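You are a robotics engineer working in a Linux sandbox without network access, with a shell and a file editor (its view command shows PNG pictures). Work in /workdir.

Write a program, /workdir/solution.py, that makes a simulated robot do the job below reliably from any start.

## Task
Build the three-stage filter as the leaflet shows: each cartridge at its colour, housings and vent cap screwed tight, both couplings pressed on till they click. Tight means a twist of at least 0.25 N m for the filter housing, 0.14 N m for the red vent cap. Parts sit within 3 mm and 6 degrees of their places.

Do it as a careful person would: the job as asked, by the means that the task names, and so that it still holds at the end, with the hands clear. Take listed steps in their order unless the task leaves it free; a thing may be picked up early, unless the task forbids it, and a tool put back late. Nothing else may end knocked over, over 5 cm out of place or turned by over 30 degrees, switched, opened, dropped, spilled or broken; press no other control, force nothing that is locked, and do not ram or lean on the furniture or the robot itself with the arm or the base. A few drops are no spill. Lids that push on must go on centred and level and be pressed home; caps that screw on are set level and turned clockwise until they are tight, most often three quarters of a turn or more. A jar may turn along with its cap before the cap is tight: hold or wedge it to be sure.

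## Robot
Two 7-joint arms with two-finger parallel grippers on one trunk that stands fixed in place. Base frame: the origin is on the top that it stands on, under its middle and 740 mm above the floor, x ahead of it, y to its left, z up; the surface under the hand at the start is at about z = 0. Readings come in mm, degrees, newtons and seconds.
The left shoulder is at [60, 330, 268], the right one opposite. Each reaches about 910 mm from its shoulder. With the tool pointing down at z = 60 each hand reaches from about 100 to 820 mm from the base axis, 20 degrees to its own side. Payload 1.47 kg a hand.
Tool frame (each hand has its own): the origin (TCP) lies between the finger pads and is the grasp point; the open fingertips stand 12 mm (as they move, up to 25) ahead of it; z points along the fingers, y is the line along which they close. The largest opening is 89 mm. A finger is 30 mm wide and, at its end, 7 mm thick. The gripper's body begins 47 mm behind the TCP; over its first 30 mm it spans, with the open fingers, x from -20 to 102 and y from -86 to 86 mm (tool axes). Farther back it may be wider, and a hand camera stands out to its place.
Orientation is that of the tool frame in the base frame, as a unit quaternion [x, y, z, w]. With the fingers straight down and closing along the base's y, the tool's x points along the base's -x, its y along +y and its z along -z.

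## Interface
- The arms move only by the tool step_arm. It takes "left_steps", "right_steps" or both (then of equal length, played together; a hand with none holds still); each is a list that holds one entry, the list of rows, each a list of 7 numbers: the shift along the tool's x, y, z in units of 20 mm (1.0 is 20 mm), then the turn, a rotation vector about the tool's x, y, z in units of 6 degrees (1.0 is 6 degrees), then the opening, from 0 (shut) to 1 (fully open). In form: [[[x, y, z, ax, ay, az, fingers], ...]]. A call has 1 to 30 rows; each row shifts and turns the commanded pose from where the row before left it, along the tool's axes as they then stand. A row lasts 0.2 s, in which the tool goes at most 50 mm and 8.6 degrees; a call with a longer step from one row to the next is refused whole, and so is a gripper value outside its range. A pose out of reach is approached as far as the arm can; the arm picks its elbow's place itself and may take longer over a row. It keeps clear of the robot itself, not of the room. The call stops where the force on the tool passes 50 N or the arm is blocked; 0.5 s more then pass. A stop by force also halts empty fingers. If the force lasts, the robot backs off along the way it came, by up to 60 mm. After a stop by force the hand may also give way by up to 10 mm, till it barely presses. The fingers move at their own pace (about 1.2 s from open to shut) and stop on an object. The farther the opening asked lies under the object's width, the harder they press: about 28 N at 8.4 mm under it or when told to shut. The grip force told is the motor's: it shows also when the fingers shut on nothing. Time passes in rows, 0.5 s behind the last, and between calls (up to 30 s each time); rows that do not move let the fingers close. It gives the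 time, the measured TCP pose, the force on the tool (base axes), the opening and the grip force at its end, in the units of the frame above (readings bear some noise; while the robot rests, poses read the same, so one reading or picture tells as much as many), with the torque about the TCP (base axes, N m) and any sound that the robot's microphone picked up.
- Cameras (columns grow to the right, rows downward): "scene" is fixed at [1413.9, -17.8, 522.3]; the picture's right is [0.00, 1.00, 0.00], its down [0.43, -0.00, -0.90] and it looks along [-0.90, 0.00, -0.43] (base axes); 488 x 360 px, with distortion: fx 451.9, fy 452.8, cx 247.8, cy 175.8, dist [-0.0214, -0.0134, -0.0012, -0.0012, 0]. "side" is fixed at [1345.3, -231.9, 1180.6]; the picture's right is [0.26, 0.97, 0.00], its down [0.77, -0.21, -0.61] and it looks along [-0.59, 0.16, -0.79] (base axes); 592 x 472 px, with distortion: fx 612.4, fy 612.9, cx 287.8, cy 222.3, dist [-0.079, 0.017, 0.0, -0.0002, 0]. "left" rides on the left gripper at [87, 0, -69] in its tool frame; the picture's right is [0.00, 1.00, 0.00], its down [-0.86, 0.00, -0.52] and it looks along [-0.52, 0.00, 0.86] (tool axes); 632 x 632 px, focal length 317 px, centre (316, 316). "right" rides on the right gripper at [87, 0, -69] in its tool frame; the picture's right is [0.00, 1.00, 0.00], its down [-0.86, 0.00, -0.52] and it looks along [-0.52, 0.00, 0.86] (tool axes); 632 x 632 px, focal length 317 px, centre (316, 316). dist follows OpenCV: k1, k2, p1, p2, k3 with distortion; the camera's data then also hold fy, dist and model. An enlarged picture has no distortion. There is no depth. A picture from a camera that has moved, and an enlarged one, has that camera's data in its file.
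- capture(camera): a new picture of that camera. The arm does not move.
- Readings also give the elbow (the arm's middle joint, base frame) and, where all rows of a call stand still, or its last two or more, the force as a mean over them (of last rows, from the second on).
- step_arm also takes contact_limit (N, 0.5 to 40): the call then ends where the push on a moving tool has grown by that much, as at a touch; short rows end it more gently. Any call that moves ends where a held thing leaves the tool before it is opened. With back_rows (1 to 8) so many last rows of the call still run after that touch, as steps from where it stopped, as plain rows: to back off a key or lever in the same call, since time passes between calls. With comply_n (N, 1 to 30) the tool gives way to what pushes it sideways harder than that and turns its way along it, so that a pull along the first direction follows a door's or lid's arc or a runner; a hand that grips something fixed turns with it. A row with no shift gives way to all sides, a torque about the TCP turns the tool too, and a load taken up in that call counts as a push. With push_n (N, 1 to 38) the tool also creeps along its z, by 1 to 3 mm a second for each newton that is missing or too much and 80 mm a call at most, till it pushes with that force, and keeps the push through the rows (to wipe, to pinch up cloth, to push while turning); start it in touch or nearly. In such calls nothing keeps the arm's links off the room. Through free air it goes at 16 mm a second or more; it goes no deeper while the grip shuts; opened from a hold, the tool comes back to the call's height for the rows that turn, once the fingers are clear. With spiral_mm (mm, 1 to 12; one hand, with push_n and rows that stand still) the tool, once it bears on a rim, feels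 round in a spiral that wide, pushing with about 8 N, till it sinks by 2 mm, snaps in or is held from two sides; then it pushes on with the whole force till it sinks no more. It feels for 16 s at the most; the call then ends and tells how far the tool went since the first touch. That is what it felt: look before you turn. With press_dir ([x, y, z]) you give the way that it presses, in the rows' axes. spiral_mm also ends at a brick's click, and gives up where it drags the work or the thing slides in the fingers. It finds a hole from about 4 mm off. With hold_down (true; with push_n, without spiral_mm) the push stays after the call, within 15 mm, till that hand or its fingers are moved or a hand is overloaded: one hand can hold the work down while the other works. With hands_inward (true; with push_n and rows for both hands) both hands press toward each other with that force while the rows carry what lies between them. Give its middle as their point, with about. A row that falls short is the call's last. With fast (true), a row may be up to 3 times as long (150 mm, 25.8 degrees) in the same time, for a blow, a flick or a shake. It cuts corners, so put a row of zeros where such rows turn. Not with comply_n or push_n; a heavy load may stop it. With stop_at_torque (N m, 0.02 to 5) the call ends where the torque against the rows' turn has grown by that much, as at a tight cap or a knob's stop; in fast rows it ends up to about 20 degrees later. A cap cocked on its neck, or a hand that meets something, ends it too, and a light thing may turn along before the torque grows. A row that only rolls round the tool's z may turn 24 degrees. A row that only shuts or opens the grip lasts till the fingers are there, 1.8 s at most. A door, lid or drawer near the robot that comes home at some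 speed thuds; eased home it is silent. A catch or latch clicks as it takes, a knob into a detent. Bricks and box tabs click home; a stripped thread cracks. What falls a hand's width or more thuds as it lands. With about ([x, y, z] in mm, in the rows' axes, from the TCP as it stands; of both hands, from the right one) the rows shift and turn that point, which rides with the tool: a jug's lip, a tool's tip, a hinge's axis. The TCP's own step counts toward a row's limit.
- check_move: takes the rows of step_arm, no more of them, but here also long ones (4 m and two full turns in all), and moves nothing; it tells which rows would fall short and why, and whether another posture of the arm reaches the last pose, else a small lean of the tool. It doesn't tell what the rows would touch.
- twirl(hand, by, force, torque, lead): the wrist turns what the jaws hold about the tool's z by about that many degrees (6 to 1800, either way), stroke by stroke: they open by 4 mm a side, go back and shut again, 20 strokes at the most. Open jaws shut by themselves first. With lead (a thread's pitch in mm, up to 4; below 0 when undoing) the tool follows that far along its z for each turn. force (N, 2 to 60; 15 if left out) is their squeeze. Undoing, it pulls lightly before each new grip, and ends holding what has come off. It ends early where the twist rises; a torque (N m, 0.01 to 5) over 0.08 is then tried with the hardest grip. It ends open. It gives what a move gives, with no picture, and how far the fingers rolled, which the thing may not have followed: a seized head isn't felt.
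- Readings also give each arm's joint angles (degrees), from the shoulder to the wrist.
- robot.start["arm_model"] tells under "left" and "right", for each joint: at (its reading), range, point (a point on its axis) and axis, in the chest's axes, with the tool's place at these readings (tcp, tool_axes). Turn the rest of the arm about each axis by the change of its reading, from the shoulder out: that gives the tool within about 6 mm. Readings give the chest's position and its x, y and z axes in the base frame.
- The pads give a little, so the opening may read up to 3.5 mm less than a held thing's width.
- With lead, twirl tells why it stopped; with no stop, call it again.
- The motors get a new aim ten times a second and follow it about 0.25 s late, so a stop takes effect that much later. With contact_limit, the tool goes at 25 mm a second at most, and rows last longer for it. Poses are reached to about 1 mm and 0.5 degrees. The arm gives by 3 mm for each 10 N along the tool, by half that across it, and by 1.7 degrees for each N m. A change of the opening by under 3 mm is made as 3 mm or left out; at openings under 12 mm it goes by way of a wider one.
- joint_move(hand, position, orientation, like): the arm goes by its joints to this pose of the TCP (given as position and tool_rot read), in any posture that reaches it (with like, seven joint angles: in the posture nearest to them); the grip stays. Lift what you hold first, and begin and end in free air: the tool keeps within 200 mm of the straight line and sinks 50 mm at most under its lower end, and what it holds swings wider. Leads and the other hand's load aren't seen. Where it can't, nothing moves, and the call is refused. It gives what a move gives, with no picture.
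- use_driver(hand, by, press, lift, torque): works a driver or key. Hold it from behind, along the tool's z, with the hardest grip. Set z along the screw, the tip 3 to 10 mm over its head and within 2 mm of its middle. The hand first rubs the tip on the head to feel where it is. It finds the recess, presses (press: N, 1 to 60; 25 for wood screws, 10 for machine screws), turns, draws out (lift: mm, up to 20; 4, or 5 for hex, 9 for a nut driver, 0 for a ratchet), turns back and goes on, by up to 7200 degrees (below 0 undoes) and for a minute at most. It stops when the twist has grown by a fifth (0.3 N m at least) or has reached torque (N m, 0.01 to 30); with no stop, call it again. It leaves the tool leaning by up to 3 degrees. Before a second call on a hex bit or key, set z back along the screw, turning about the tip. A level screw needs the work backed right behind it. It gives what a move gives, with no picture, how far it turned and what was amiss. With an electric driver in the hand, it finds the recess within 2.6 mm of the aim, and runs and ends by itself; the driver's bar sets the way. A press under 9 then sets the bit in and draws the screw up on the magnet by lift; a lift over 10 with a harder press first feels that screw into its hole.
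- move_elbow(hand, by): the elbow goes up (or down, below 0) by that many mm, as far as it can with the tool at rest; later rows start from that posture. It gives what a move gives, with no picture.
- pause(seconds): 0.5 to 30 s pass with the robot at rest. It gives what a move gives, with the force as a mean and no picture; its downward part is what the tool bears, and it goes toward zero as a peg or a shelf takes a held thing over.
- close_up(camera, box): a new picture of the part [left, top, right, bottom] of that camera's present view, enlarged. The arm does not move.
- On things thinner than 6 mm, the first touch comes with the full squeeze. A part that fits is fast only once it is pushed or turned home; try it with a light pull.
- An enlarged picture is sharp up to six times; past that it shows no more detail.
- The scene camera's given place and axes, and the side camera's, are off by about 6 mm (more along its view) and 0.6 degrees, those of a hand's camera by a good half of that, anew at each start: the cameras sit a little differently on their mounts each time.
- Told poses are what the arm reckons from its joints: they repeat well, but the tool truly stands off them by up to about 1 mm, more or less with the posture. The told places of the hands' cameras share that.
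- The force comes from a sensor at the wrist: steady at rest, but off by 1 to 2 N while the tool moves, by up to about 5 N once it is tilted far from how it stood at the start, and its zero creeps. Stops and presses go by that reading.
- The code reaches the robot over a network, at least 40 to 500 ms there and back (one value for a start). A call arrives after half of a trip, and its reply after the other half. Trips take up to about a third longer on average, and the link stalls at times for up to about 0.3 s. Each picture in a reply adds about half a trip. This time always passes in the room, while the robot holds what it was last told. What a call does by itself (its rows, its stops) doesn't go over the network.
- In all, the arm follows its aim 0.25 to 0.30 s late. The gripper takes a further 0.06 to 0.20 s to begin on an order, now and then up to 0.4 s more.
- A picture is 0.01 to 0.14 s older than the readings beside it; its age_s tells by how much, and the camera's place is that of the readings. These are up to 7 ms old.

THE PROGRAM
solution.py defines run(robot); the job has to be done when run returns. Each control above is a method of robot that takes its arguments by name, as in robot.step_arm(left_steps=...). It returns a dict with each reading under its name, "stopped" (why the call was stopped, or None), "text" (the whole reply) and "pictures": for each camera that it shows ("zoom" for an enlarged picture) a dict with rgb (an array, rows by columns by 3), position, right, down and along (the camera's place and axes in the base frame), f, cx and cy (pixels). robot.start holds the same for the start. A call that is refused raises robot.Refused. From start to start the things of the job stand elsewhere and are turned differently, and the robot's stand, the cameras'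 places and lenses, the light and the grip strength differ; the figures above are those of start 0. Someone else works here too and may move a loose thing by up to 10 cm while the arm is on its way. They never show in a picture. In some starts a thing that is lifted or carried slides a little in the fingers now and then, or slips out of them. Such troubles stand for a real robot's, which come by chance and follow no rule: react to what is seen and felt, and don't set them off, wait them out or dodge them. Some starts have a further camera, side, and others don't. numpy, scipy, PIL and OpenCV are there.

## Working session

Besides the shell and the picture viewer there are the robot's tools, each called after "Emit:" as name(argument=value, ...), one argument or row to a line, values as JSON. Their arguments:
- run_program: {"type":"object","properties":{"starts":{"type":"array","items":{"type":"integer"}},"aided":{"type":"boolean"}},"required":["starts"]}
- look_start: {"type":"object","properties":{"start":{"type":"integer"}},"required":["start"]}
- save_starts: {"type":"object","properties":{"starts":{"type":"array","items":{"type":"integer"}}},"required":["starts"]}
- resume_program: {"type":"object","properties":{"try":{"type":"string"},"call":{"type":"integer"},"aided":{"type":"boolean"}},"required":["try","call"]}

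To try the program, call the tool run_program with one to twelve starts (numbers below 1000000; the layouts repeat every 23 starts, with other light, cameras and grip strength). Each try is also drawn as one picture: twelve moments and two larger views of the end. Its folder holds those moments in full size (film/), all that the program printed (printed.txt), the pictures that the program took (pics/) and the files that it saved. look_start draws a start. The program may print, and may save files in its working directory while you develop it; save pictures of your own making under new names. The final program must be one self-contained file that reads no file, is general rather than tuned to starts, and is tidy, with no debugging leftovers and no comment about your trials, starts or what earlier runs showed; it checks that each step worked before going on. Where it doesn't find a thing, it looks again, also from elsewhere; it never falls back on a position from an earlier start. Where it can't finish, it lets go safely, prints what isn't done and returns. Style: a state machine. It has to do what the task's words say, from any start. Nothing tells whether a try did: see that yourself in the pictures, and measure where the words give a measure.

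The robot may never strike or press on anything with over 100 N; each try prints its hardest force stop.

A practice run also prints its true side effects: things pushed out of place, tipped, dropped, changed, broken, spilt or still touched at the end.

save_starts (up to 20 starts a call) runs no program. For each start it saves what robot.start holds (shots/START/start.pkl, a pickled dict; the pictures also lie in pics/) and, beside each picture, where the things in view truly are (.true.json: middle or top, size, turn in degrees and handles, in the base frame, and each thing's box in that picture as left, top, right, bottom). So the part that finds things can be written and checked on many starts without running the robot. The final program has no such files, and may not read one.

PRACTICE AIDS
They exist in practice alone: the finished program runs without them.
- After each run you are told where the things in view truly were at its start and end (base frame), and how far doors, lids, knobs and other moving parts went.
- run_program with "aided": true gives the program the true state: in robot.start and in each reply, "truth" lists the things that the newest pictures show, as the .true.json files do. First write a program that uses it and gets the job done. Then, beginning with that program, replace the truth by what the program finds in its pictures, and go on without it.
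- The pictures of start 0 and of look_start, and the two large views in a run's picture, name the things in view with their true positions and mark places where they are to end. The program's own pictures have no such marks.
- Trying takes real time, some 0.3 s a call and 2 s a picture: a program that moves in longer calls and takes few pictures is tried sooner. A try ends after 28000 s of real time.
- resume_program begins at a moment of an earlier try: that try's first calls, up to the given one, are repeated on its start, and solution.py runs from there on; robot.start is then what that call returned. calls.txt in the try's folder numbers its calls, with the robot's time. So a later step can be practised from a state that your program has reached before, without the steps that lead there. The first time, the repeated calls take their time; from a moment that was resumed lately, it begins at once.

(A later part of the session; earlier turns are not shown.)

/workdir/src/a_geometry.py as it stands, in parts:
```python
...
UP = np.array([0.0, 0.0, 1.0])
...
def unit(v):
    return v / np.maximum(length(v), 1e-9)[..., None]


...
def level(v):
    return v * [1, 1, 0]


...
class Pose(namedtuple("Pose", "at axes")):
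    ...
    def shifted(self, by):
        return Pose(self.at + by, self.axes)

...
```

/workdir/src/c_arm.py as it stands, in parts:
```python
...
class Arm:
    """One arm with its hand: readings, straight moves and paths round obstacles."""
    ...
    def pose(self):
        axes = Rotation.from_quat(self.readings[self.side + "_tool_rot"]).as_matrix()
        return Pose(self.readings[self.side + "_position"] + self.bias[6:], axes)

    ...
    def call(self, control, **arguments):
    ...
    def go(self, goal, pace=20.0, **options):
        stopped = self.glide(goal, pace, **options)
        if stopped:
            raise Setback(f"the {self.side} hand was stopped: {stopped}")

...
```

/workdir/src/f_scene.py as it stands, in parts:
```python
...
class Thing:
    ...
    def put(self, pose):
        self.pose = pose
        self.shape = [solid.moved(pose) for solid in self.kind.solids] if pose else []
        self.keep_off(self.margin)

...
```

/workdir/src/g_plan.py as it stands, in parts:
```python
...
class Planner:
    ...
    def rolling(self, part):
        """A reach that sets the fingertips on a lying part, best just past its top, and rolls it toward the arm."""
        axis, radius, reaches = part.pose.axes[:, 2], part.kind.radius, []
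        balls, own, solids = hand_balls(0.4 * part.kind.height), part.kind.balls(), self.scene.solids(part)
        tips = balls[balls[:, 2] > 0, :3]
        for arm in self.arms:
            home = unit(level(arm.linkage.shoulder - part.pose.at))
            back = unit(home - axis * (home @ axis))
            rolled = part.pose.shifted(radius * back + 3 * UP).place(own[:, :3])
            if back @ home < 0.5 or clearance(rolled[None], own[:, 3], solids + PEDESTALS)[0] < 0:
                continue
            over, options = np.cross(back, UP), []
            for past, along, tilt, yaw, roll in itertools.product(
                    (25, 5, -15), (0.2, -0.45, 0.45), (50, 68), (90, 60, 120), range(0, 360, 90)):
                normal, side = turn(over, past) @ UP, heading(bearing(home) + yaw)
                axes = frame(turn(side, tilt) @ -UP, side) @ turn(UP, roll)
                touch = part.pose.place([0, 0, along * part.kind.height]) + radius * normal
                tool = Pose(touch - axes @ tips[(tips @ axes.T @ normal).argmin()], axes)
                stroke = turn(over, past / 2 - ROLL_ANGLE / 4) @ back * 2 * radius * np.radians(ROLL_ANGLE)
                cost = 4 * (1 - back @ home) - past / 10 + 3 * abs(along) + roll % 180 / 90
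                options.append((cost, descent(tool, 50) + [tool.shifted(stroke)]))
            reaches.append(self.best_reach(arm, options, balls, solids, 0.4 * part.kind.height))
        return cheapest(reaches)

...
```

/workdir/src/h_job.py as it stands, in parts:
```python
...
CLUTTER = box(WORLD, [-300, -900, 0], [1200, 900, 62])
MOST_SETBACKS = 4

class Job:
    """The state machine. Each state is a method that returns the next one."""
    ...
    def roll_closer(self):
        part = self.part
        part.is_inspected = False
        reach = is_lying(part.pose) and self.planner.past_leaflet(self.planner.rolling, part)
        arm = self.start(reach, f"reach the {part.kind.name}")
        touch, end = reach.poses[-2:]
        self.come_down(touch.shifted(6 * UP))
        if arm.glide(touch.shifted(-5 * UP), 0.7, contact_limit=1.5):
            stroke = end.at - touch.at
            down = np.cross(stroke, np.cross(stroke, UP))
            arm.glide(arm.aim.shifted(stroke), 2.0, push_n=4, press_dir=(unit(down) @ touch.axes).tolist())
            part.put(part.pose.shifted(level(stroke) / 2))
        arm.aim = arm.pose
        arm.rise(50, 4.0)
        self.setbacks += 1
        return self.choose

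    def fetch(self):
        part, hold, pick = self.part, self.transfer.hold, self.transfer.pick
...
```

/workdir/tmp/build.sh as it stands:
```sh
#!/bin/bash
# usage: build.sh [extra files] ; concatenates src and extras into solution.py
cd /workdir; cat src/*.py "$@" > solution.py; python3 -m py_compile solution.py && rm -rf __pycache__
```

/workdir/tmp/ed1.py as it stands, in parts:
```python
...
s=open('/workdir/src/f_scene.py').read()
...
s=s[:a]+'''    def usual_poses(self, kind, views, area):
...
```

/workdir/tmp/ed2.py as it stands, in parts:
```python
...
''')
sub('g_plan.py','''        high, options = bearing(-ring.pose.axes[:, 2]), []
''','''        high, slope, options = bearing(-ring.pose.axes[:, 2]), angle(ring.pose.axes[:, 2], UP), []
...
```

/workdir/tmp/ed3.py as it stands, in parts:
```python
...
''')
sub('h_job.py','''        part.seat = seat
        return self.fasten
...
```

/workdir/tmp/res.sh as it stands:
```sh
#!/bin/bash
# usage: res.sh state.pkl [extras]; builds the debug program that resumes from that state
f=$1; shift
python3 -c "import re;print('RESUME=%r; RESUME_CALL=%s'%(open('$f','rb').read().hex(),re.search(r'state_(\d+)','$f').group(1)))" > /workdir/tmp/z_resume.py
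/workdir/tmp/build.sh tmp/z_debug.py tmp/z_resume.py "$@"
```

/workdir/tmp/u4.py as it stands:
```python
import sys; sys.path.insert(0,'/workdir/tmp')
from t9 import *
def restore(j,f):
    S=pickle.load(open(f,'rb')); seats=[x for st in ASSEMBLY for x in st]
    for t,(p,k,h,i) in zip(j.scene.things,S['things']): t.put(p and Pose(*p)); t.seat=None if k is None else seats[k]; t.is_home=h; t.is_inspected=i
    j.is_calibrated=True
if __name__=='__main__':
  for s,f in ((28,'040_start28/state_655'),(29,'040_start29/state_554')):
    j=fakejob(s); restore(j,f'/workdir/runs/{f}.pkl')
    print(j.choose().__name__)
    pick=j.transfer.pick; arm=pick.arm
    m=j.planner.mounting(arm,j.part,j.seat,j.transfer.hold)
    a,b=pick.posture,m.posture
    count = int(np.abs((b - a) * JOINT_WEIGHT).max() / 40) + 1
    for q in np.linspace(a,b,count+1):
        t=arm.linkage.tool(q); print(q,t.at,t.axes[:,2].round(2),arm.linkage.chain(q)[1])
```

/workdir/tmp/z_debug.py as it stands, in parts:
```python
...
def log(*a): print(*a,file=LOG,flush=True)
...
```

```bash
cd /workdir; ls runs/061_start72 runs/060_start72 | head -80; cat runs/061_start72/log.txt | cut -c1-200 | tail -60
```

```text
runs/060_start72:
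calls.txt
d_001_inspect.jpg
d_002_inspect.jpg
d_003_inspect.jpg
d_004_inspect.jpg
film
film.png
log.txt
m_001_inspect.pkl
m_002_inspect.pkl
m_003_inspect.pkl
m_004_inspect.pkl
pics
printed.txt
solution.py
state_534.pkl
state_548.pkl
state_563.pkl
state_573.pkl
state_587.pkl
state_601.pkl
state_615.pkl
state_625.pkl
state_638.pkl
state_650.pkl

runs/061_start72:
calls.txt
e_01.jpg
e_02.jpg
e_03.jpg
e_04.jpg
e_05.jpg
e_06.jpg
e_07.jpg
e_08.jpg
film
film.png
log.txt
pics
printed.txt
solution.py
state_589.pkl
state_611.pkl
choose call 589 t=1358 cpu=1 wall=75 
roll_closer call 589 t=1358 cpu=5 wall=80 housing
    #590 joint_move right [  7.  35.   6.  59.  45.  62. -37.] [753. -65. 392.]
    #591 joint_move right [  3.   5.   3.  62.  22.  76. -19.] [ 614. -186.  622.] OFF [ 3.7  0.3 -4.2 -0.3  0.6  0.2 -0.5]
    #592 joint_move right [  0. -25.   0.  65.   0.  90.   0.] [ 382. -330.  768.]
    #593 joint_move left [-10.   1. -26.  60.  25.  77.  -7.] [544. 565. 681.] OFF [-3.9  0.2  4.  -0.1 -0.1  0.1 -0.1]
    #594 joint_move left [ 19.  26. -52.  56.  50.  64. -14.] [752. 414. 574.]
    #595 joint_move left [ 49.  52. -78.  51.  76.  51. -21.] [819.  95. 506.] OFF [-0.7 -1.6  3.6 -0.4 -4.1 -1.3  0.8]
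    #596 joint_move left [ 60.  80. -72.  70. 103.  32. -39.] [824.  52. 131.] OFF [-1.1 -2.8  4.4 -0.1 -3.4 -2.6 -1.1]
    #598 step_arm left [822.9  53.  131.4] F [0.2 2.3 0.8] o 45.5  
   TRUE [841.0, 133.0, 28.0] {'yaw': 164.0, 'tilt': 90} [0.74, -0.19, -0.65] [-0.25, -0.97, 0.0]
    #600 step_arm left [823.2  52.5  95.1] F [0.1 2.3 0.7] o 45.5  
   TRUE [841.0, 133.0, 28.0] {'yaw': 164.0, 'tilt': 90} [0.74, -0.19, -0.65] [-0.25, -0.97, 0.0]
    #602 step_arm left [823.3  52.3  86.6] F [0.2 2.4 0.6] o 45.5  
   TRUE [841.0, 133.0, 28.0] {'yaw': 164.0, 'tilt': 90} [0.74, -0.19, -0.65] [-0.25, -0.97, 0.0]
    #604 step_arm left [823.3  52.5  79.3] F [-0.1  2.2  2. ] o 45.5 stopped in row 14 (left hand): the force on the tool changed by as much as was asked; the commanded pose now lies on the row's line
   TRUE [841.0, 133.0, 28.0] {'yaw': 164.0, 'tilt': 90} [0.74, -0.19, -0.65] [-0.25, -0.97, -0.0]
    #606 step_arm left [774.7  66.2  79.8] F [-0.1  2.   3.5] o 45.5  
   TRUE [816.0, 140.0, 28.0] {'yaw': 164.0, 'tilt': 90} [0.74, -0.19, -0.64] [-0.25, -0.97, -0.0]
   TRUE [816.0, 140.0, 28.0] {'yaw': 164.0, 'tilt': 90} [0.74, -0.19, -0.64] [-0.25, -0.97, -0.0]
    #609 step_arm left [774.9  66.5 128.8] F [0.3 2.4 1. ] o 45.5  
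   TRUE [830.0, 136.0, 29.0] {'yaw': 164.0, 'tilt': 90} [0.74, -0.19, -0.64] [-0.25, -0.97, 0.0]
   TRUE [830.0, 136.0, 29.0] {'yaw': 164.0, 'tilt': 90} [0.74, -0.19, -0.64] [-0.25, -0.97, 0.0]
choose call 611 t=1398 cpu=5 wall=109 
END 611
```

```bash
cd /workdir; cat runs/060_start72/log.txt | grep -v joint_move | cut -c1-200 | head -120; cat tmp/x7.py
```

```text
choose call 534 t=1246 cpu=1 wall=861 
roll_closer call 534 t=1246 cpu=5 wall=865 housing
    #541 step_arm left [910.7 202.5 130.2] F [1.2 1.7 0.6] o 45.5  
    #543 step_arm left [910.7 202.5 130.2] F [1.1 1.7 0.8] o 45.5  
    #544 step_arm left [909.9 202.9  93.7] F [1.2 1.7 0.3] o 45.5  
    #545 step_arm left [910.2 203.3  86.1] F [1.4 1.7 0.8] o 45.5  
    #546 step_arm left [910.3 202.3  80. ] F [1.4 1.7 1.7] o 45.5 stopped in row 13 (left hand): the force on the tool changed by as much as was asked; the commanded pose now lies on the row's line, a
    #547 step_arm left [862.3 211.8  71.8] F [1.4 2.  0.9] o 45.5  
    #548 step_arm left [862.7 212.5 121.8] F [1.2 1.9 0.5] o 45.5  
choose call 548 t=1282 cpu=6 wall=889 
inspect call 548 t=1282 cpu=6 wall=889 housing
  001_inspect housing ok=True sc=0.65 at [862.6 125.8  28.5] tilt 90.0 moved [0. 0. 0.] 0.0 err [-0.4 -1.2  0.5] ttilt 90
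  uneven 0.230 at 50 deg
choose call 563 t=1305 cpu=7 wall=907 
roll_closer call 563 t=1305 cpu=11 wall=911 housing
    #568 step_arm left [892.3 202.5 133.6] F [0.7 2.1 0.6] o 45.5  
    #569 step_arm left [891.6 202.1  97.6] F [0.6 2.  0.9] o 45.5  
    #570 step_arm left [891.9 202.1  90. ] F [0.7 2.1 0.9] o 45.5  
    #571 step_arm left [891.9 202.   83.5] F [0.7 1.7 1.5] o 45.5 stopped in row 12 (left hand): the force on the tool changed by as much as was asked; the commanded pose now lies on the row's line, a
    #572 step_arm left [844.6 214.8  73.9] F [0.9 1.8 1. ] o 45.5  
    #573 step_arm left [844.8 214.2 124.3] F [0.8 2.  0.8] o 45.5  
choose call 573 t=1335 cpu=12 wall=930 
inspect call 573 t=1335 cpu=12 wall=930 housing
  002_inspect housing ok=True sc=0.65 at [841.3 131.7  28.5] tilt 90.0 moved [0. 0. 0.] 0.0 err [ 0.3 -1.3  0.5] ttilt 90
  uneven 0.235 at 51 deg
choose call 587 t=1358 cpu=13 wall=948 
roll_closer call 587 t=1358 cpu=17 wall=952 housing
    #596 step_arm left [823.2  52.9 131.3] F [0.1 2.2 0.8] o 45.5  
    #597 step_arm left [823.   52.5  95.1] F [0.2 2.4 0.8] o 45.5  
    #598 step_arm left [822.9  52.7  86.8] F [0.1 2.2 1.1] o 45.5  
    #599 step_arm left [823.1  52.8  79.4] F [0.5 2.4 2. ] o 45.5 stopped in row 15 (left hand): the force on the tool changed by as much as was asked; the commanded pose now lies on the row's line, a
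    #600 step_arm left [775.3  66.3  79.4] F [-0.2  1.8  3.3] o 45.5  
    #601 step_arm left [775.4  65.7 128.5] F [0.2 2.4 0.6] o 45.5  
choose call 601 t=1394 cpu=18 wall=979 
inspect call 601 t=1394 cpu=18 wall=979 housing
  003_inspect housing ok=True sc=0.65 at [837.6 132.8  28.5] tilt 90.0 moved [-0.2  0.1  0. ] 0.1 err [-0.4 -1.2 -0.5] ttilt 90
  uneven 0.239 at 51 deg
choose call 615 t=1418 cpu=20 wall=996 
roll_closer call 615 t=1418 cpu=24 wall=1000 housing
    #618 step_arm right [827.7  50.4 130.9] F [0.  0.6 0.8] o 45.5  
    #620 step_arm right [827.7  50.4 130.9] F [-0.3  0.7  0.8] o 45.5  
    #621 step_arm right [828.   50.1  95.2] F [-0.4  0.7  1. ] o 45.5  
    #622 step_arm right [828.4  50.1  87.3] F [-0.2  0.5  0.8] o 45.5  
    #623 step_arm right [827.9  50.3  80.2] F [-0.5  0.4  1.7] o 45.5 stopped in row 14 (right hand): the force on the tool changed by as much as was asked; the commanded pose now lies on the row's li
    #624 step_arm right [780.4  64.1  78.8] F [-0.5  0.7  3.2] o 45.8  
    #625 step_arm right [780.2  64.6 128.3] F [-0.3  0.7  0.8] o 45.5  
choose call 625 t=1448 cpu=25 wall=1021 
inspect call 625 t=1448 cpu=25 wall=1021 housing
    #628 step_arm right [726.2  52.5 137.6] F [-1.3  0.   0.3] o 88.9  
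  004_inspect housing ok=True sc=0.65 at [842.5 132.   28.5] tilt 90.0 moved [-0.  0.  0.] 0.1 err [ 0.5 -1.  -0.5] ttilt 90
  uneven 0.237 at 51 deg
choose call 638 t=1465 cpu=26 wall=1035 
roll_closer call 638 t=1465 cpu=30 wall=1040 housing
    #646 step_arm left [823.8  52.6 131.2] F [0.1 2.7 1.1] o 45.5  
    #647 step_arm left [823.7  52.1  95.2] F [0.3 2.8 1.2] o 45.5  
    #648 step_arm left [823.7  52.3  87.3] F [0.1 2.9 1.1] o 45.5  
    #649 step_arm left [823.6  52.3  76.2] F [0.4 2.9 1.1] o 45.5  
    #650 step_arm left [824.   52.3 125.5] F [0.4 2.9 1.1] o 45.5  
choose call 650 t=1495 cpu=31 wall=1059 
withdraw call 650 t=1495 cpu=31 wall=1059 housing
finish call 654 t=1502 cpu=31 wall=1064 housing
END 654
from u4 import *
import time
j=fakejob(26); restore(j,'/workdir/runs/059_start72/state_582.pkl')
S=j.scene; P=j.planner; H=[p for p in S.parts if p.kind is HOUSING and not p.seat][0]; H0=H.pose
ax=H0.axes[:,2]; back=np.cross(UP,ax); back*=-np.sign(back[0]); seat=ASSEMBLY[3][2]
for d in (0,10,20,30,40,50,60,70,80,90,98):
    H.put(H0.shifted(d*back)); t=time.time(); T=P.past_leaflet(P.next_transfer,[(H,seat)]); r=None if T else P.past_leaflet(P.rolling,H)
    if T: T=T[2]; print(d,'pick',T.pick.arm.side,round(angle(T.hold.tool.axes[:,2],-UP)),T.pick.posture.round(),T.stop and T.stop.at,S.leaflet.margin,round(time.time()-t))
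    elif r: print(d,'roll',r.arm.side,round(r.cost,1),S.leaflet.margin,r.posture.round(),r.poses[-2].at,r.poses[-1].at-r.poses[-2].at,round(time.time()-t))
    else: print(d,'none')
```

```bash
cd /workdir; python3 - <<'E'
import sys; sys.path.insert(0,'/workdir/tmp'); from ed import sub
sub('h_job.py','''            part.put(part.pose.shifted(level(stroke) / 2))
        arm.aim = arm.pose
        arm.rise(50, 4.0)
        self.setbacks += 1
''','''            part.put(part.pose.shifted(level(stroke) / 2))
            arm.aim = arm.pose
            # A finger that rose straight up would spin the part back.
            arm.go(arm.aim.shifted(5 * unit(level(stroke)) + 6 * UP), 0.6)
        arm.rise(50, 4.0)
        self.setbacks += 0.5
''')
sub('h_job.py','MOST_SETBACKS = 4','MOST_SETBACKS = 8')
E
cat > tmp/z_exp.py <<'E'
_r=Arm.rise
def rise(s,*a):
    _r(s,*a)
    if DBG['state']=='roll_closer':
        c=s.call('close_up',camera='scene',box=[300,170,420,260]); x=max([x for x in DBG['truth'] if 'housing' in x['name']],key=lambda x:x['centre'][0]); log('   TRUE',x['centre'])
Arm.rise=rise
E
tmp/res.sh runs/060_start72/state_587.pkl tmp/z_exp.py; grep -n "state_587\|^587\|^ *587" runs/060_start72/calls.txt | head -3
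```

```text
587:587 1357.9 s close_up
```

Emit:
resume_program(
  try="060_start72",
  call=587,
  aided=true,
)

```text
start 72: the program ran to its end; ended at 1982 s after 319 calls; force stops 0; side effects: none; picture: runs/062_start72/film.png
truly, at the start (base frame, mm): red seal ring middle [455.0, -114.0, 21.0], turned -4.0 degrees; white sediment cartridge middle [213.0, -120.0, 42.0], turned 8.0 degrees; red seal ring middle [540.0, -119.0, 21.0], turned -4.0 degrees; black carbon cartridge middle [343.0, -222.0, 42.0], turned -57.0 degrees; red seal ring middle [624.0, -124.0, 21.0], turned -4.0 degrees; orange ceramic cartridge middle [179.0, -246.0, 42.0], turned -153.0 degrees; filter housing middle [888.0, 122.0, 29.0], turned 88.0 degrees; filter housing middle [855.0, -180.0, 29.0], turned 21.0 degrees; filter housing middle [813.0, -45.0, 29.0], turned -111.0 degrees; blue hose coupling middle [280.0, -83.0, 13.0], turned -75.0 degrees; green hose coupling middle [120.0, -59.0, 13.0], turned -12.0 degrees; red vent cap middle [700.0, -214.0, 10.0], turned -36.0 degrees; filter leaflet middle [539.0, 170.0, 133.0], turned 7.0 degrees; seal board middle [540.0, -119.0, 11.0], turned -4.0 degrees
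truly, at the end (base frame, mm): red seal ring middle [411.0, -10.0, 37.0], turned -43.0 degrees; white sediment cartridge middle [409.0, -10.0, 93.0], turned 5.0 degrees; red seal ring middle [501.0, -10.0, 37.0], turned -48.0 degrees; black carbon cartridge middle [499.0, -10.0, 93.0], turned -59.0 degrees; red seal ring middle [589.0, -10.0, 37.0], turned -93.0 degrees; orange ceramic cartridge middle [589.0, -10.0, 93.0], turned 132.0 degrees; filter housing middle [590.0, -10.0, 96.0], turned 151.0 degrees; filter housing middle [500.0, -10.0, 96.0], turned -72.0 degrees; filter housing middle [410.0, -10.0, 96.0], turned -93.0 degrees; blue hose coupling middle [300.0, -22.0, 63.0], turned -150.0 degrees; green hose coupling middle [700.0, -22.0, 63.0], turned -105.0 degrees; red vent cap middle [657.0, 10.0, 56.0], turned 60.0 degrees
```

```bash
cd /workdir; grep -v joint_move runs/062_start72/log.txt | grep -v "step_arm" | cut -c1-180 | head -60; cat runs/062_start72/printed.txt
```

```text
choose call 589 t=1358 cpu=1 wall=2 
roll_closer call 589 t=1358 cpu=5 wall=6 housing
   TRUE [830.0, 136.0, 29.0]
choose call 605 t=1401 cpu=5 wall=31 
inspect call 605 t=1401 cpu=5 wall=31 housing
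  001_inspect housing ok=True sc=0.65 at [830.5 134.8  28.5] tilt 90.0 moved [-0.1  0.   0. ] 0.0 err [ 0.5 -1.2 -0.5] ttilt 90
  uneven 0.232 at 51 deg
choose call 619 t=1424 cpu=7 wall=47 
  plan housing right slant 150 stop [180.  120.   28.5] 3s
fetch call 619 t=1424 cpu=10 wall=50 housing
  002_fetch housing ok=True sc=0.60 at [830.7 135.3  28.5] tilt 90.0 moved [0.5 0.5 0. ] 0.0 err [ 0.7 -0.7 -0.5] ttilt 90
set_aside call 632 t=1451 cpu=11 wall=68 housing
  003_set_aside housing sc=0.36>0.36 at [179.5 120.2 123.8] tilt 90.1 moved [0. 0. 0.] 0.0 err [-0.5 -0.8  0.8] ttilt 90
choose call 645 t=1484 cpu=15 wall=101 
inspect call 645 t=1484 cpu=15 wall=101 housing
  004_inspect housing ok=True sc=0.62 at [180.8 120.3  28.5] tilt 90.0 moved [0.1 0.1 0. ] 0.2 err [-0.2 -0.7  0.5] ttilt 90
  uneven 0.241 at 63 deg
choose call 667 t=1526 cpu=17 wall=129 
  plan housing right slant 45 stop None 1s
fetch call 667 t=1526 cpu=18 wall=129 housing
  005_fetch housing ok=True sc=0.55 at [179.9 118.5  28.5] tilt 90.0 moved [-0.7 -1.8  0. ] 0.1 err [-1.1 -2.5  0.5] ttilt 90
set_on_seat call 683 t=1558 cpu=20 wall=150 housing
  006_set_on_seat housing sc=0.74>0.74 at [589.  -11.1 231.8] tilt 0.1 moved [0. 0. 0.] 0.0 err [-1.  -1.1 -2.2] ttilt 0
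screw_tight call 701 t=1600 cpu=22 wall=190 housing
    #708 twirl right [589.3 -10.6 159.1] F [-0.1 -0.5  0.6] o 70.0  ['fingers rolled: 360.0', 'strokes: 3'] j7 84.2 
    #709 twirl right [589.7  -9.6 157. ] F [ 0.  -0.4  0.7] o 70.0  ['fingers rolled: 360.0', 'strokes: 3'] j7 86.8 
    #710 twirl right [590.2 -10.8 154.9] F [-0.3 -0.4  0.6] o 70.0  ['fingers rolled: 360.0', 'strokes: 3'] j7 88.1 
    #711 twirl right [590.3 -10.6 153.9] F [-0.2 -0.3  0.7] o 70.0 the twist at the wrist rose to the torque asked for ['fingers rolled: 1.0', 'strokes: 2'] j7 89.1 
check call 713 t=1705 cpu=23 wall=269 housing
  007_check housing ok=True sc=0.50 at [589.6 -11.2  96.6] tilt 0.1 moved [0.  0.1 0.6] 0.1 err [-0.4 -1.2  0.6] ttilt 0
choose call 717 t=1710 cpu=23 wall=273 
inspect call 717 t=1710 cpu=23 wall=273 blue coupling
  008_inspect blue coupling ok=True sc=0.50 at [279.3 -83.9  12.5] tilt 90.0 moved [ 0.1 -0.   0. ] 0.1 err [-0.7 -0.9 -0.5] ttilt 90
choose call 729 t=1730 cpu=25 wall=287 
inspect call 729 t=1730 cpu=25 wall=287 green coupling
  009_inspect green coupling ok=True sc=0.55 at [119.9 -58.6  12.5] tilt 90.0 moved [-0.   0.1  0. ] 0.3 err [-0.1  0.4 -0.5] ttilt 90
choose call 739 t=1748 cpu=26 wall=299 
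  plan blue coupling left slant 50 stop None 1s
fetch call 739 t=1748 cpu=27 wall=300 blue coupling
  010_fetch blue coupling ok=True sc=0.44 at [279.1 -82.   12.5] tilt 90.0 moved [-0.3  1.9  0. ] 0.7 err [-0.9  1.  -0.5] ttilt 90
set_on_seat call 752 t=1773 cpu=27 wall=315 blue coupling
  011_set_on_seat blue coupling sc=0.05>0.05 at [300.3 -23.6 119.1] tilt 0.2 moved [0. 0. 0.] 0.0 err [ 0.3 -0.6 -1.9] ttilt 0
press_coupling call 773 t=1802 cpu=28 wall=340 blue coupling
choose call 813 t=1856 cpu=28 wall=385 
  plan green coupling right slant 50 stop None 1s
fetch call 813 t=1856 cpu=29 wall=385 green coupling
  012_fetch green coupling ok=True sc=0.53 at [118.7 -58.7  12.5] tilt 90.0 moved [-1.2 -0.1  0. ] 0.6 err [-1.3  0.3 -0.5] ttilt 90
set_on_seat call 823 t=1874 cpu=29 wall=397 green coupling
  013_set_on_seat green coupling sc=0.14>0.14 at [699.2 -24.6 119.2] tilt 0.2 moved [0. 0. 0.] 0.0 err [-0.8  0.4 -0.8] ttilt 0
press_coupling call 852 t=1914 cpu=30 wall=431 green coupling
choose call 902 t=1976 cpu=31 wall=476 
withdraw call 902 t=1976 cpu=31 wall=476 green coupling
finish call 906 t=1982 cpu=31 wall=480 green coupling
END 906
```

View /workdir/runs/062_start72/film.png

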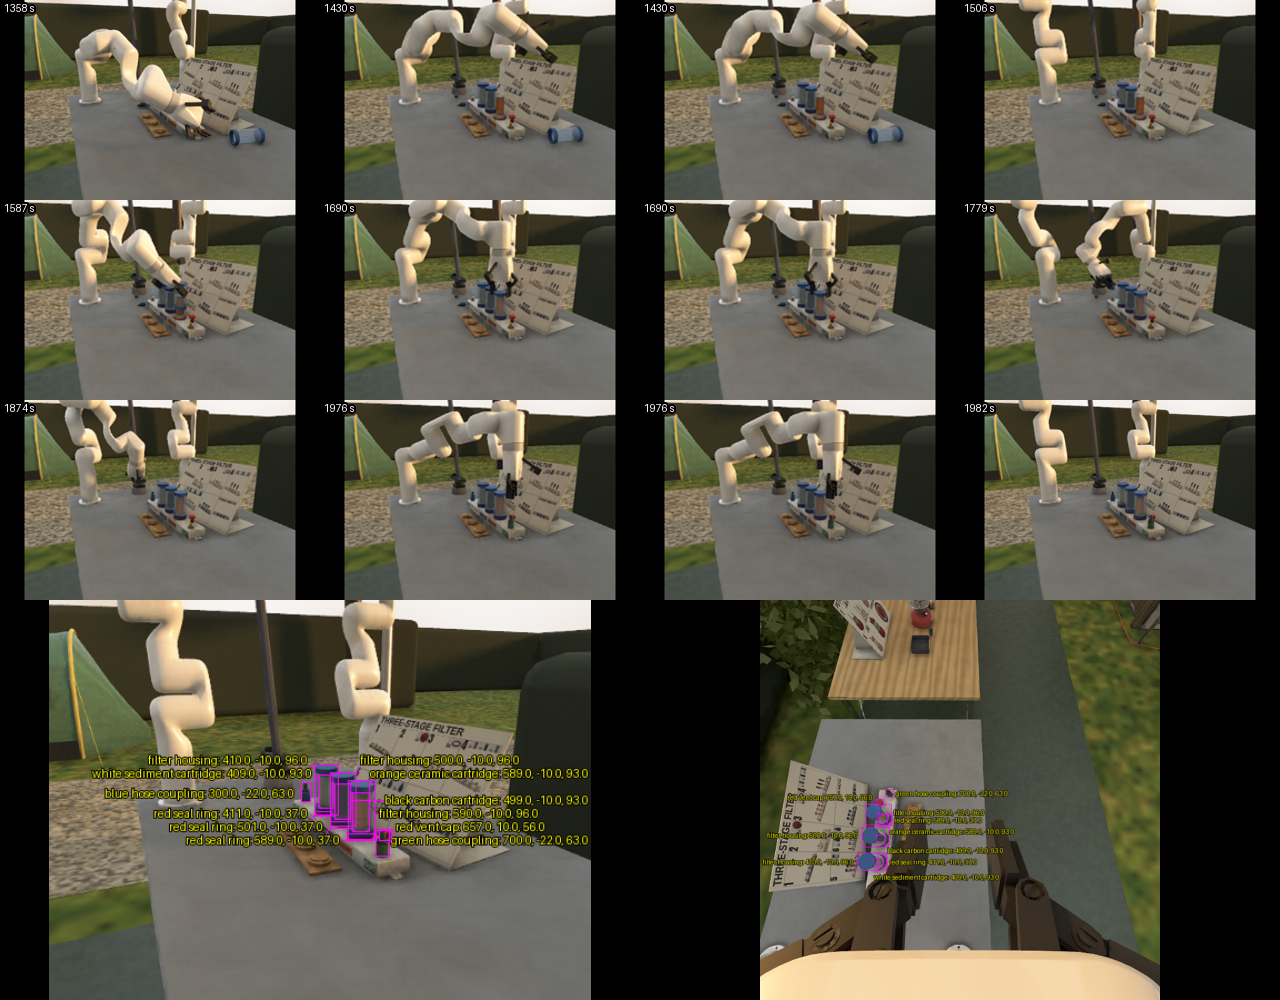

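```bash
cd /workdir; cat > tmp/z_exp.py <<'E'
def tr(s,tag):
    c=s.call('close_up',camera='scene',box=[300,170,420,260]); x=max([x for x in DBG['truth'] if 'housing' in x['name']],key=lambda x:x['centre'][0]); log('   TRUE',tag,x['centre'],x['yaw'],'t',s.readings['t'])
_g=Arm.glide
def glide(s,goal,pace=20.0,slides=3,**o):
    r=_g(s,goal,pace,slides,**o)
    if DBG['state']=='roll_closer' and 'push_n' in o:
        tr(s,'stroke'); s.aim=s.pose
        for k in range(6):
            _g(s,s.aim.shifted(0.5*UP),0.5); tr(s,'up')
        for k in range(4):
            s.call('pause',seconds=1.0); tr(s,'wait')
    return r
Arm.glide=glide
Job.inspect=lambda s:None
E
tmp/res.sh runs/060_start72/state_587.pkl tmp/z_exp.py
```

```text
(no output)
```

Emit:
resume_program(
  try="060_start72",
  call=587,
  aided=true,
)

```text
start 72: the program ran to its end; ended at 1416 s after 38 calls; force stops 0; side effects: none; picture: runs/063_start72/film.png
truly, at the start (base frame, mm): red seal ring middle [455.0, -114.0, 21.0], turned -4.0 degrees; white sediment cartridge middle [213.0, -120.0, 42.0], turned 8.0 degrees; red seal ring middle [540.0, -119.0, 21.0], turned -4.0 degrees; black carbon cartridge middle [343.0, -222.0, 42.0], turned -57.0 degrees; red seal ring middle [624.0, -124.0, 21.0], turned -4.0 degrees; orange ceramic cartridge middle [179.0, -246.0, 42.0], turned -153.0 degrees; filter housing middle [888.0, 122.0, 29.0], turned 88.0 degrees; filter housing middle [855.0, -180.0, 29.0], turned 21.0 degrees; filter housing middle [813.0, -45.0, 29.0], turned -111.0 degrees; blue hose coupling middle [280.0, -83.0, 13.0], turned -75.0 degrees; green hose coupling middle [120.0, -59.0, 13.0], turned -12.0 degrees; red vent cap middle [700.0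, -214.0, 10.0], turned -36.0 degrees; filter leaflet middle [539.0, 170.0, 133.0], turned 7.0 degrees; seal board middle [540.0, -119.0, 11.0], turned -4.0 degrees
truly, at the end (base frame, mm): red seal ring middle [411.0, -10.0, 37.0], turned -43.0 degrees; white sediment cartridge middle [409.0, -10.0, 93.0], turned 5.0 degrees; red seal ring middle [501.0, -10.0, 37.0], turned -48.0 degrees; black carbon cartridge middle [499.0, -10.0, 93.0], turned -59.0 degrees; red seal ring middle [590.0, -10.0, 37.0], turned -94.0 degrees; orange ceramic cartridge middle [589.0, -10.0, 93.0], turned 132.0 degrees; filter housing middle [860.0, 127.0, 29.0], turned 164.0 degrees; filter housing middle [500.0, -10.0, 96.0], turned -72.0 degrees; filter housing middle [410.0, -10.0, 96.0], turned -93.0 degrees; blue hose coupling middle [280.0, -83.0, 13.0], turned -75.0 degrees; green hose coupling middle [120.0, -59.0, 13.0], turned -12.0 degrees; red vent cap middle [657.0, 10.0, 56.0], turned 60.0 degrees; filter leaflet middle [539.0, 170.0, 133.0], turned 7.0 degrees; seal board middle [540.0, -119.0, 11.0], turned -3.0 degrees
```

```bash
cd /workdir; grep -v joint_move runs/063_start72/log.txt | cut -c1-130 | head -60
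```

```text
choose call 589 t=1358 cpu=0 wall=2 
roll_closer call 589 t=1358 cpu=5 wall=6 housing
    #598 step_arm left [823.2  52.7 131. ] F [0.2 2.2 0.9] o 45.5  
    #599 step_arm left [823.3  52.6  95.2] F [0.1 2.  0.9] o 45.5  
    #600 step_arm left [823.4  53.1  86.6] F [0.1 2.4 1.1] o 45.5  
    #601 step_arm left [823.5  53.   79.2] F [0.1 2.3 1.6] o 45.5 stopped in row 15 (left hand): the force on the tool changed by 
    #602 step_arm left [774.9  66.4  79.8] F [-0.2  2.2  3.4] o 45.5  
   TRUE stroke [817.0, 140.0, 28.0] 164.0 t 1390.4
    #604 step_arm left [775.8  66.3  79.8] F [-0.1  2.5  3.6] o 45.5  
   TRUE up [817.0, 140.0, 28.0] 164.0 t 1392.0
    #606 step_arm left [775.6  66.4  79.8] F [0.3 2.6 1.7] o 45.5  
   TRUE up [817.0, 140.0, 28.0] 164.0 t 1393.6
    #608 step_arm left [775.8  66.4  79.8] F [0.5 2.6 1.4] o 45.5  
   TRUE up [817.0, 140.0, 28.0] 164.0 t 1395.2
    #610 step_arm left [775.6  66.3  80.7] F [0.4 2.4 0.8] o 45.5  
   TRUE up [850.0, 130.0, 29.0] 164.0 t 1396.8
    #612 step_arm left [775.6  66.2  81.7] F [0.3 2.3 0.9] o 45.5  
   TRUE up [860.0, 127.0, 29.0] 164.0 t 1398.3
    #614 step_arm left [775.6  66.3  81.6] F [0.5 2.4 0.8] o 45.5  
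   TRUE up [860.0, 127.0, 29.0] 164.0 t 1400.0
   TRUE wait [860.0, 127.0, 29.0] 164.0 t 1402.1
   TRUE wait [860.0, 127.0, 29.0] 164.0 t 1404.3
   TRUE wait [860.0, 127.0, 29.0] 164.0 t 1406.5
   TRUE wait [860.0, 127.0, 29.0] 164.0 t 1408.7
    #624 step_arm left [770.8  67.3  87.9] F [0.4 2.3 1. ] o 45.5  
    #625 step_arm left [770.4  67.7 138. ] F [0.4 2.7 0.8] o 45.5  
choose call 625 t=1416 cpu=5 wall=45 
END 625
```

```bash
cd /workdir; python3 - <<'E'
import sys; sys.path.insert(0,'/workdir/tmp'); from ed import sub
sub('h_job.py','''            arm.aim = arm.pose
            # A finger that rose straight up would spin the part back.
            arm.go(arm.aim.shifted(5 * unit(level(stroke)) + 6 * UP), 0.6)
''','''            arm.aim = arm.pose
''')
sub('g_plan.py','- past / 10 + 3 * abs(along)','+ abs(past - 5) / 4 + 3 * abs(along)')
E
cat > tmp/z_exp.py <<'E'
def tr(s,tag):
    c=s.call('close_up',camera='scene',box=[300,170,420,260]); x=max([x for x in DBG['truth'] if 'housing' in x['name']],key=lambda x:x['centre'][0]); log('   TRUE',tag,x['centre'],x['yaw'],'t',s.readings['t'],s.pose.axes[:,2].round(2).tolist(),s.pose.axes[:,1].round(2).tolist())
_g=Arm.glide
def glide(s,goal,pace=20.0,slides=3,**o):
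    r=_g(s,goal,pace,slides,**o)
    if DBG['state']=='roll_closer' and ('push_n' in o or pace==4.0): tr(s,'stroke')
    return r
Arm.glide=glide
Job.fetch=lambda s:None
E
tmp/res.sh runs/060_start72/state_587.pkl tmp/z_exp.py
```

```text
(no output)
```

Emit:
resume_program(
  try="060_start72",
  call=587,
  aided=true,
)

```text
start 72: the program ran to its end; ended at 1404 s after 25 calls; force stops 0; side effects: none; picture: runs/064_start72/film.png
truly, at the start (base frame, mm): red seal ring middle [455.0, -114.0, 21.0], turned -4.0 degrees; white sediment cartridge middle [213.0, -120.0, 42.0], turned 8.0 degrees; red seal ring middle [540.0, -119.0, 21.0], turned -4.0 degrees; black carbon cartridge middle [343.0, -222.0, 42.0], turned -57.0 degrees; red seal ring middle [624.0, -124.0, 21.0], turned -4.0 degrees; orange ceramic cartridge middle [179.0, -246.0, 42.0], turned -153.0 degrees; filter housing middle [888.0, 122.0, 29.0], turned 88.0 degrees; filter housing middle [855.0, -180.0, 29.0], turned 21.0 degrees; filter housing middle [813.0, -45.0, 29.0], turned -111.0 degrees; blue hose coupling middle [280.0, -83.0, 13.0], turned -75.0 degrees; green hose coupling middle [120.0, -59.0, 13.0], turned -12.0 degrees; red vent cap middle [700.0, -214.0, 10.0], turned -36.0 degrees; filter leaflet middle [539.0, 170.0, 133.0], turned 7.0 degrees; seal board middle [540.0, -119.0, 11.0], turned -4.0 degrees
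truly, at the end (base frame, mm): red seal ring middle [411.0, -10.0, 37.0], turned -43.0 degrees; white sediment cartridge middle [409.0, -10.0, 93.0], turned 5.0 degrees; red seal ring middle [501.0, -10.0, 37.0], turned -48.0 degrees; black carbon cartridge middle [499.0, -10.0, 93.0], turned -59.0 degrees; red seal ring middle [590.0, -10.0, 37.0], turned -94.0 degrees; orange ceramic cartridge middle [589.0, -10.0, 93.0], turned 132.0 degrees; filter housing middle [832.0, 136.0, 29.0], turned 165.0 degrees; filter housing middle [500.0, -10.0, 96.0], turned -72.0 degrees; filter housing middle [410.0, -10.0, 96.0], turned -93.0 degrees; blue hose coupling middle [280.0, -83.0, 13.0], turned -75.0 degrees; green hose coupling middle [120.0, -59.0, 13.0], turned -12.0 degrees; red vent cap middle [657.0, 10.0, 56.0], turned 60.0 degrees; seal board middle [540.0, -119.0, 11.0], turned -3.0 degrees; filter leaflet middle [539.0, 170.0, 133.0], turned 7.0 degrees
```

```bash
cd /workdir; grep -v joint_move runs/064_start72/log.txt | cut -c1-130 | head -60
```

```text
choose call 589 t=1358 cpu=0 wall=2 
roll_closer call 589 t=1358 cpu=5 wall=6 housing
    #592 step_arm right [837.5  52.8 133.6] F [-1.3  0.4  0.6] o 45.5  
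    #594 step_arm right [838.6  52.4 133.5] F [-1.2  0.4  0.5] o 45.5  
    #595 step_arm right [838.7  51.4  97.3] F [-1.2  0.5  0.7] o 45.5  
    #596 step_arm right [839.   51.5  89.9] F [-1.3  0.4  0.7] o 45.5  
    #597 step_arm right [839.1  51.   82.1] F [-1.2  0.4  1. ] o 45.5 stopped in row 12 (right hand): the force on the tool change
    #598 step_arm right [791.3  65.3  76.7] F [-2.5 -0.4  4.3] o 45.8  
   TRUE stroke [817.0, 140.0, 28.0] 165.0 t 1384.7 [0.66, 0.39, -0.64] [0.51, -0.86, -0.0]
    #600 step_arm right [791.3  64.7 124.6] F [-1.2  0.5  0.4] o 45.5  
   TRUE stroke [832.0, 136.0, 29.0] 165.0 t 1388.5 [0.66, 0.39, -0.64] [0.51, -0.86, -0.0]
choose call 601 t=1388 cpu=5 wall=25 
inspect call 601 t=1388 cpu=5 wall=25 housing
    #603 step_arm right [729.9  51.4 137.6] F [-1.2  0.1  0.4] o 88.9  
  001_inspect housing ok=True sc=0.65 at [831.7 134.9  28.5] tilt 90.0 moved [-0.1 -0.   0. ] 0.0 err [-0.3 -1.1 -0.5] ttilt 90
  uneven 0.234 at 51 deg
choose call 612 t=1404 cpu=6 wall=35 
  plan housing right slant 150 stop [180.  120.   28.5] 2s
END 612
```

```bash
cd /workdir; python3 - <<'E'
import sys; sys.path.insert(0,'/workdir/tmp'); from ed import sub
sub('h_job.py','''        arm.rise(50, 4.0)
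''','''        arm.rise(50, 30.0)
''')
sub('g_plan.py','+ abs(past - 5) / 4 + 3 * abs(along)','- past / 10 + 3 * abs(along)')
E
sed -i 's/pace==4.0/pace==30.0/' tmp/z_exp.py
tmp/res.sh runs/060_start72/state_587.pkl tmp/z_exp.py
```

```text
(no output)
```

Emit:
resume_program(
  try="060_start72",
  call=587,
  aided=true,
)

```text
start 72: the program ran to its end; ended at 1482 s after 70 calls; force stops 1, the hardest at 60 N; side effects: none; picture: runs/065_start72/film.png
truly, at the start (base frame, mm): red seal ring middle [455.0, -114.0, 21.0], turned -4.0 degrees; white sediment cartridge middle [213.0, -120.0, 42.0], turned 8.0 degrees; red seal ring middle [540.0, -119.0, 21.0], turned -4.0 degrees; black carbon cartridge middle [343.0, -222.0, 42.0], turned -57.0 degrees; red seal ring middle [624.0, -124.0, 21.0], turned -4.0 degrees; orange ceramic cartridge middle [179.0, -246.0, 42.0], turned -153.0 degrees; filter housing middle [888.0, 122.0, 29.0], turned 88.0 degrees; filter housing middle [855.0, -180.0, 29.0], turned 21.0 degrees; filter housing middle [813.0, -45.0, 29.0], turned -111.0 degrees; blue hose coupling middle [280.0, -83.0, 13.0], turned -75.0 degrees; green hose coupling middle [120.0, -59.0, 13.0], turned -12.0 degrees; red vent cap middle [700.0, -214.0, 10.0], turned -36.0 degrees; filter leaflet middle [539.0, 170.0, 133.0], turned 7.0 degrees; seal board middle [540.0, -119.0, 11.0], turned -4.0 degrees
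truly, at the end (base frame, mm): red seal ring middle [411.0, -10.0, 37.0], turned -43.0 degrees; white sediment cartridge middle [409.0, -10.0, 93.0], turned 5.0 degrees; red seal ring middle [501.0, -10.0, 37.0], turned -48.0 degrees; black carbon cartridge middle [499.0, -10.0, 93.0], turned -59.0 degrees; red seal ring middle [590.0, -10.0, 37.0], turned -94.0 degrees; orange ceramic cartridge middle [589.0, -10.0, 93.0], turned 132.0 degrees; filter housing middle [809.0, 142.0, 29.0], turned 164.0 degrees; filter housing middle [500.0, -10.0, 96.0], turned -72.0 degrees; filter housing middle [410.0, -10.0, 96.0], turned -93.0 degrees; blue hose coupling middle [280.0, -83.0, 13.0], turned -75.0 degrees; green hose coupling middle [120.0, -59.0, 13.0], turned -12.0 degrees; red vent cap middle [657.0, 10.0, 56.0], turned 60.0 degrees; filter leaflet middle [540.0, 170.0, 133.0], turned 7.0 degrees; seal board middle [540.0, -119.0, 11.0], turned -3.0 degrees
inspect: the left arm was stopped: stopped (left hand): the force on the tool passed its limit at 60 N (the readings are from after the stop); the commanded pose is now the measured one
```

```bash
cd /workdir; grep -v joint_move runs/065_start72/log.txt | cut -c1-130 | head -60
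```

```text
choose call 589 t=1358 cpu=0 wall=2 
roll_closer call 589 t=1358 cpu=5 wall=6 housing
    #598 step_arm left [823.1  52.5 131.8] F [0.1 2.2 1. ] o 45.5  
    #599 step_arm left [823.2  53.2  94.6] F [0.1 2.3 0.8] o 45.5  
    #600 step_arm left [822.5  51.7  95.1] F [0.1 2.3 0.8] o 45.5  
    #601 step_arm left [823.   51.6  87.2] F [0.2 2.1 0.9] o 45.5  
    #602 step_arm left [823.   52.3  79.3] F [0.1 2.3 1.5] o 45.5 stopped in row 16 (left hand): the force on the tool changed by 
    #603 step_arm left [775.9  65.4  79.8] F [-0.2  2.5  3.4] o 45.5  
   TRUE stroke [817.0, 140.0, 28.0] 164.0 t 1393.8 [0.74, -0.19, -0.64] [-0.25, -0.97, -0.0]
    #605 step_arm left [775.2  65.4 127.8] F [0.3 2.2 0.6] o 45.5  
   TRUE stroke [822.0, 138.0, 29.0] 164.0 t 1395.3 [0.74, -0.19, -0.64] [-0.25, -0.97, 0.0]
choose call 606 t=1395 cpu=5 wall=29 
inspect call 606 t=1395 cpu=5 wall=29 housing
  001_inspect housing ok=True sc=0.65 at [822.2 137.   28.5] tilt 90.0 moved [-0.1  0.   0. ] 0.1 err [ 0.2 -1.  -0.5] ttilt 90
  uneven 0.234 at 51 deg
choose call 620 t=1418 cpu=7 wall=44 
roll_closer call 620 t=1418 cpu=11 wall=49 housing
    #628 step_arm left [819.6  54.2 129.9] F [-0.2  2.7  1.2] o 45.5  
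    #629 step_arm left [819.2  54.2  94.7] F [0.  2.9 1.4] o 45.5  
    #630 step_arm left [819.4  54.5  86.9] F [-0.1  2.6  1.4] o 45.5  
    #631 step_arm left [819.3  54.3  76.2] F [-0.2  2.6  1.2] o 45.5  
    #632 step_arm left [819.   53.6 126.6] F [0.1 2.6 1.5] o 45.5  
   TRUE stroke [809.0, 142.0, 29.0] 164.0 t 1444.5 [0.74, 0.21, -0.64] [0.27, -0.96, -0.0]
choose call 633 t=1444 cpu=11 wall=64 
inspect call 633 t=1444 cpu=11 wall=64 housing
    #635 step_arm left [733.9  49.5 136.8] F [-0.3  2.4  1.8] o 88.9  
  002_inspect housing ok=True sc=0.65 at [809.7 140.3  28.5] tilt 90.0 moved [-0.1  0.   0. ] 0.0 err [ 0.7 -1.7 -0.5] ttilt 90
SETBACK the left arm was stopped: stopped (left hand): the force on the tool passed its limit at 60 N (the readings are from after
recover call 643 t=1461 cpu=13 wall=75 housing
    #644 step_arm left [770.  244.  219.3] F [0.  1.5 6. ] o 89.6  
    #645 step_arm left [769.9 244.5 237.5] F [0.9 1.7 0.5] o 88.9  
choose call 645 t=1464 cpu=13 wall=77 
inspect call 645 t=1464 cpu=13 wall=77 housing
  003_inspect housing ok=True sc=0.64 at [809.3 140.6  28.5] tilt 90.0 moved [-0.1  0.1  0. ] 0.1 err [ 0.3 -1.4 -0.5] ttilt 90
  uneven 0.247 at 64 deg
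choose call 657 t=1482 cpu=14 wall=90 
  plan housing left slant 45 stop None 2s
END 657
```

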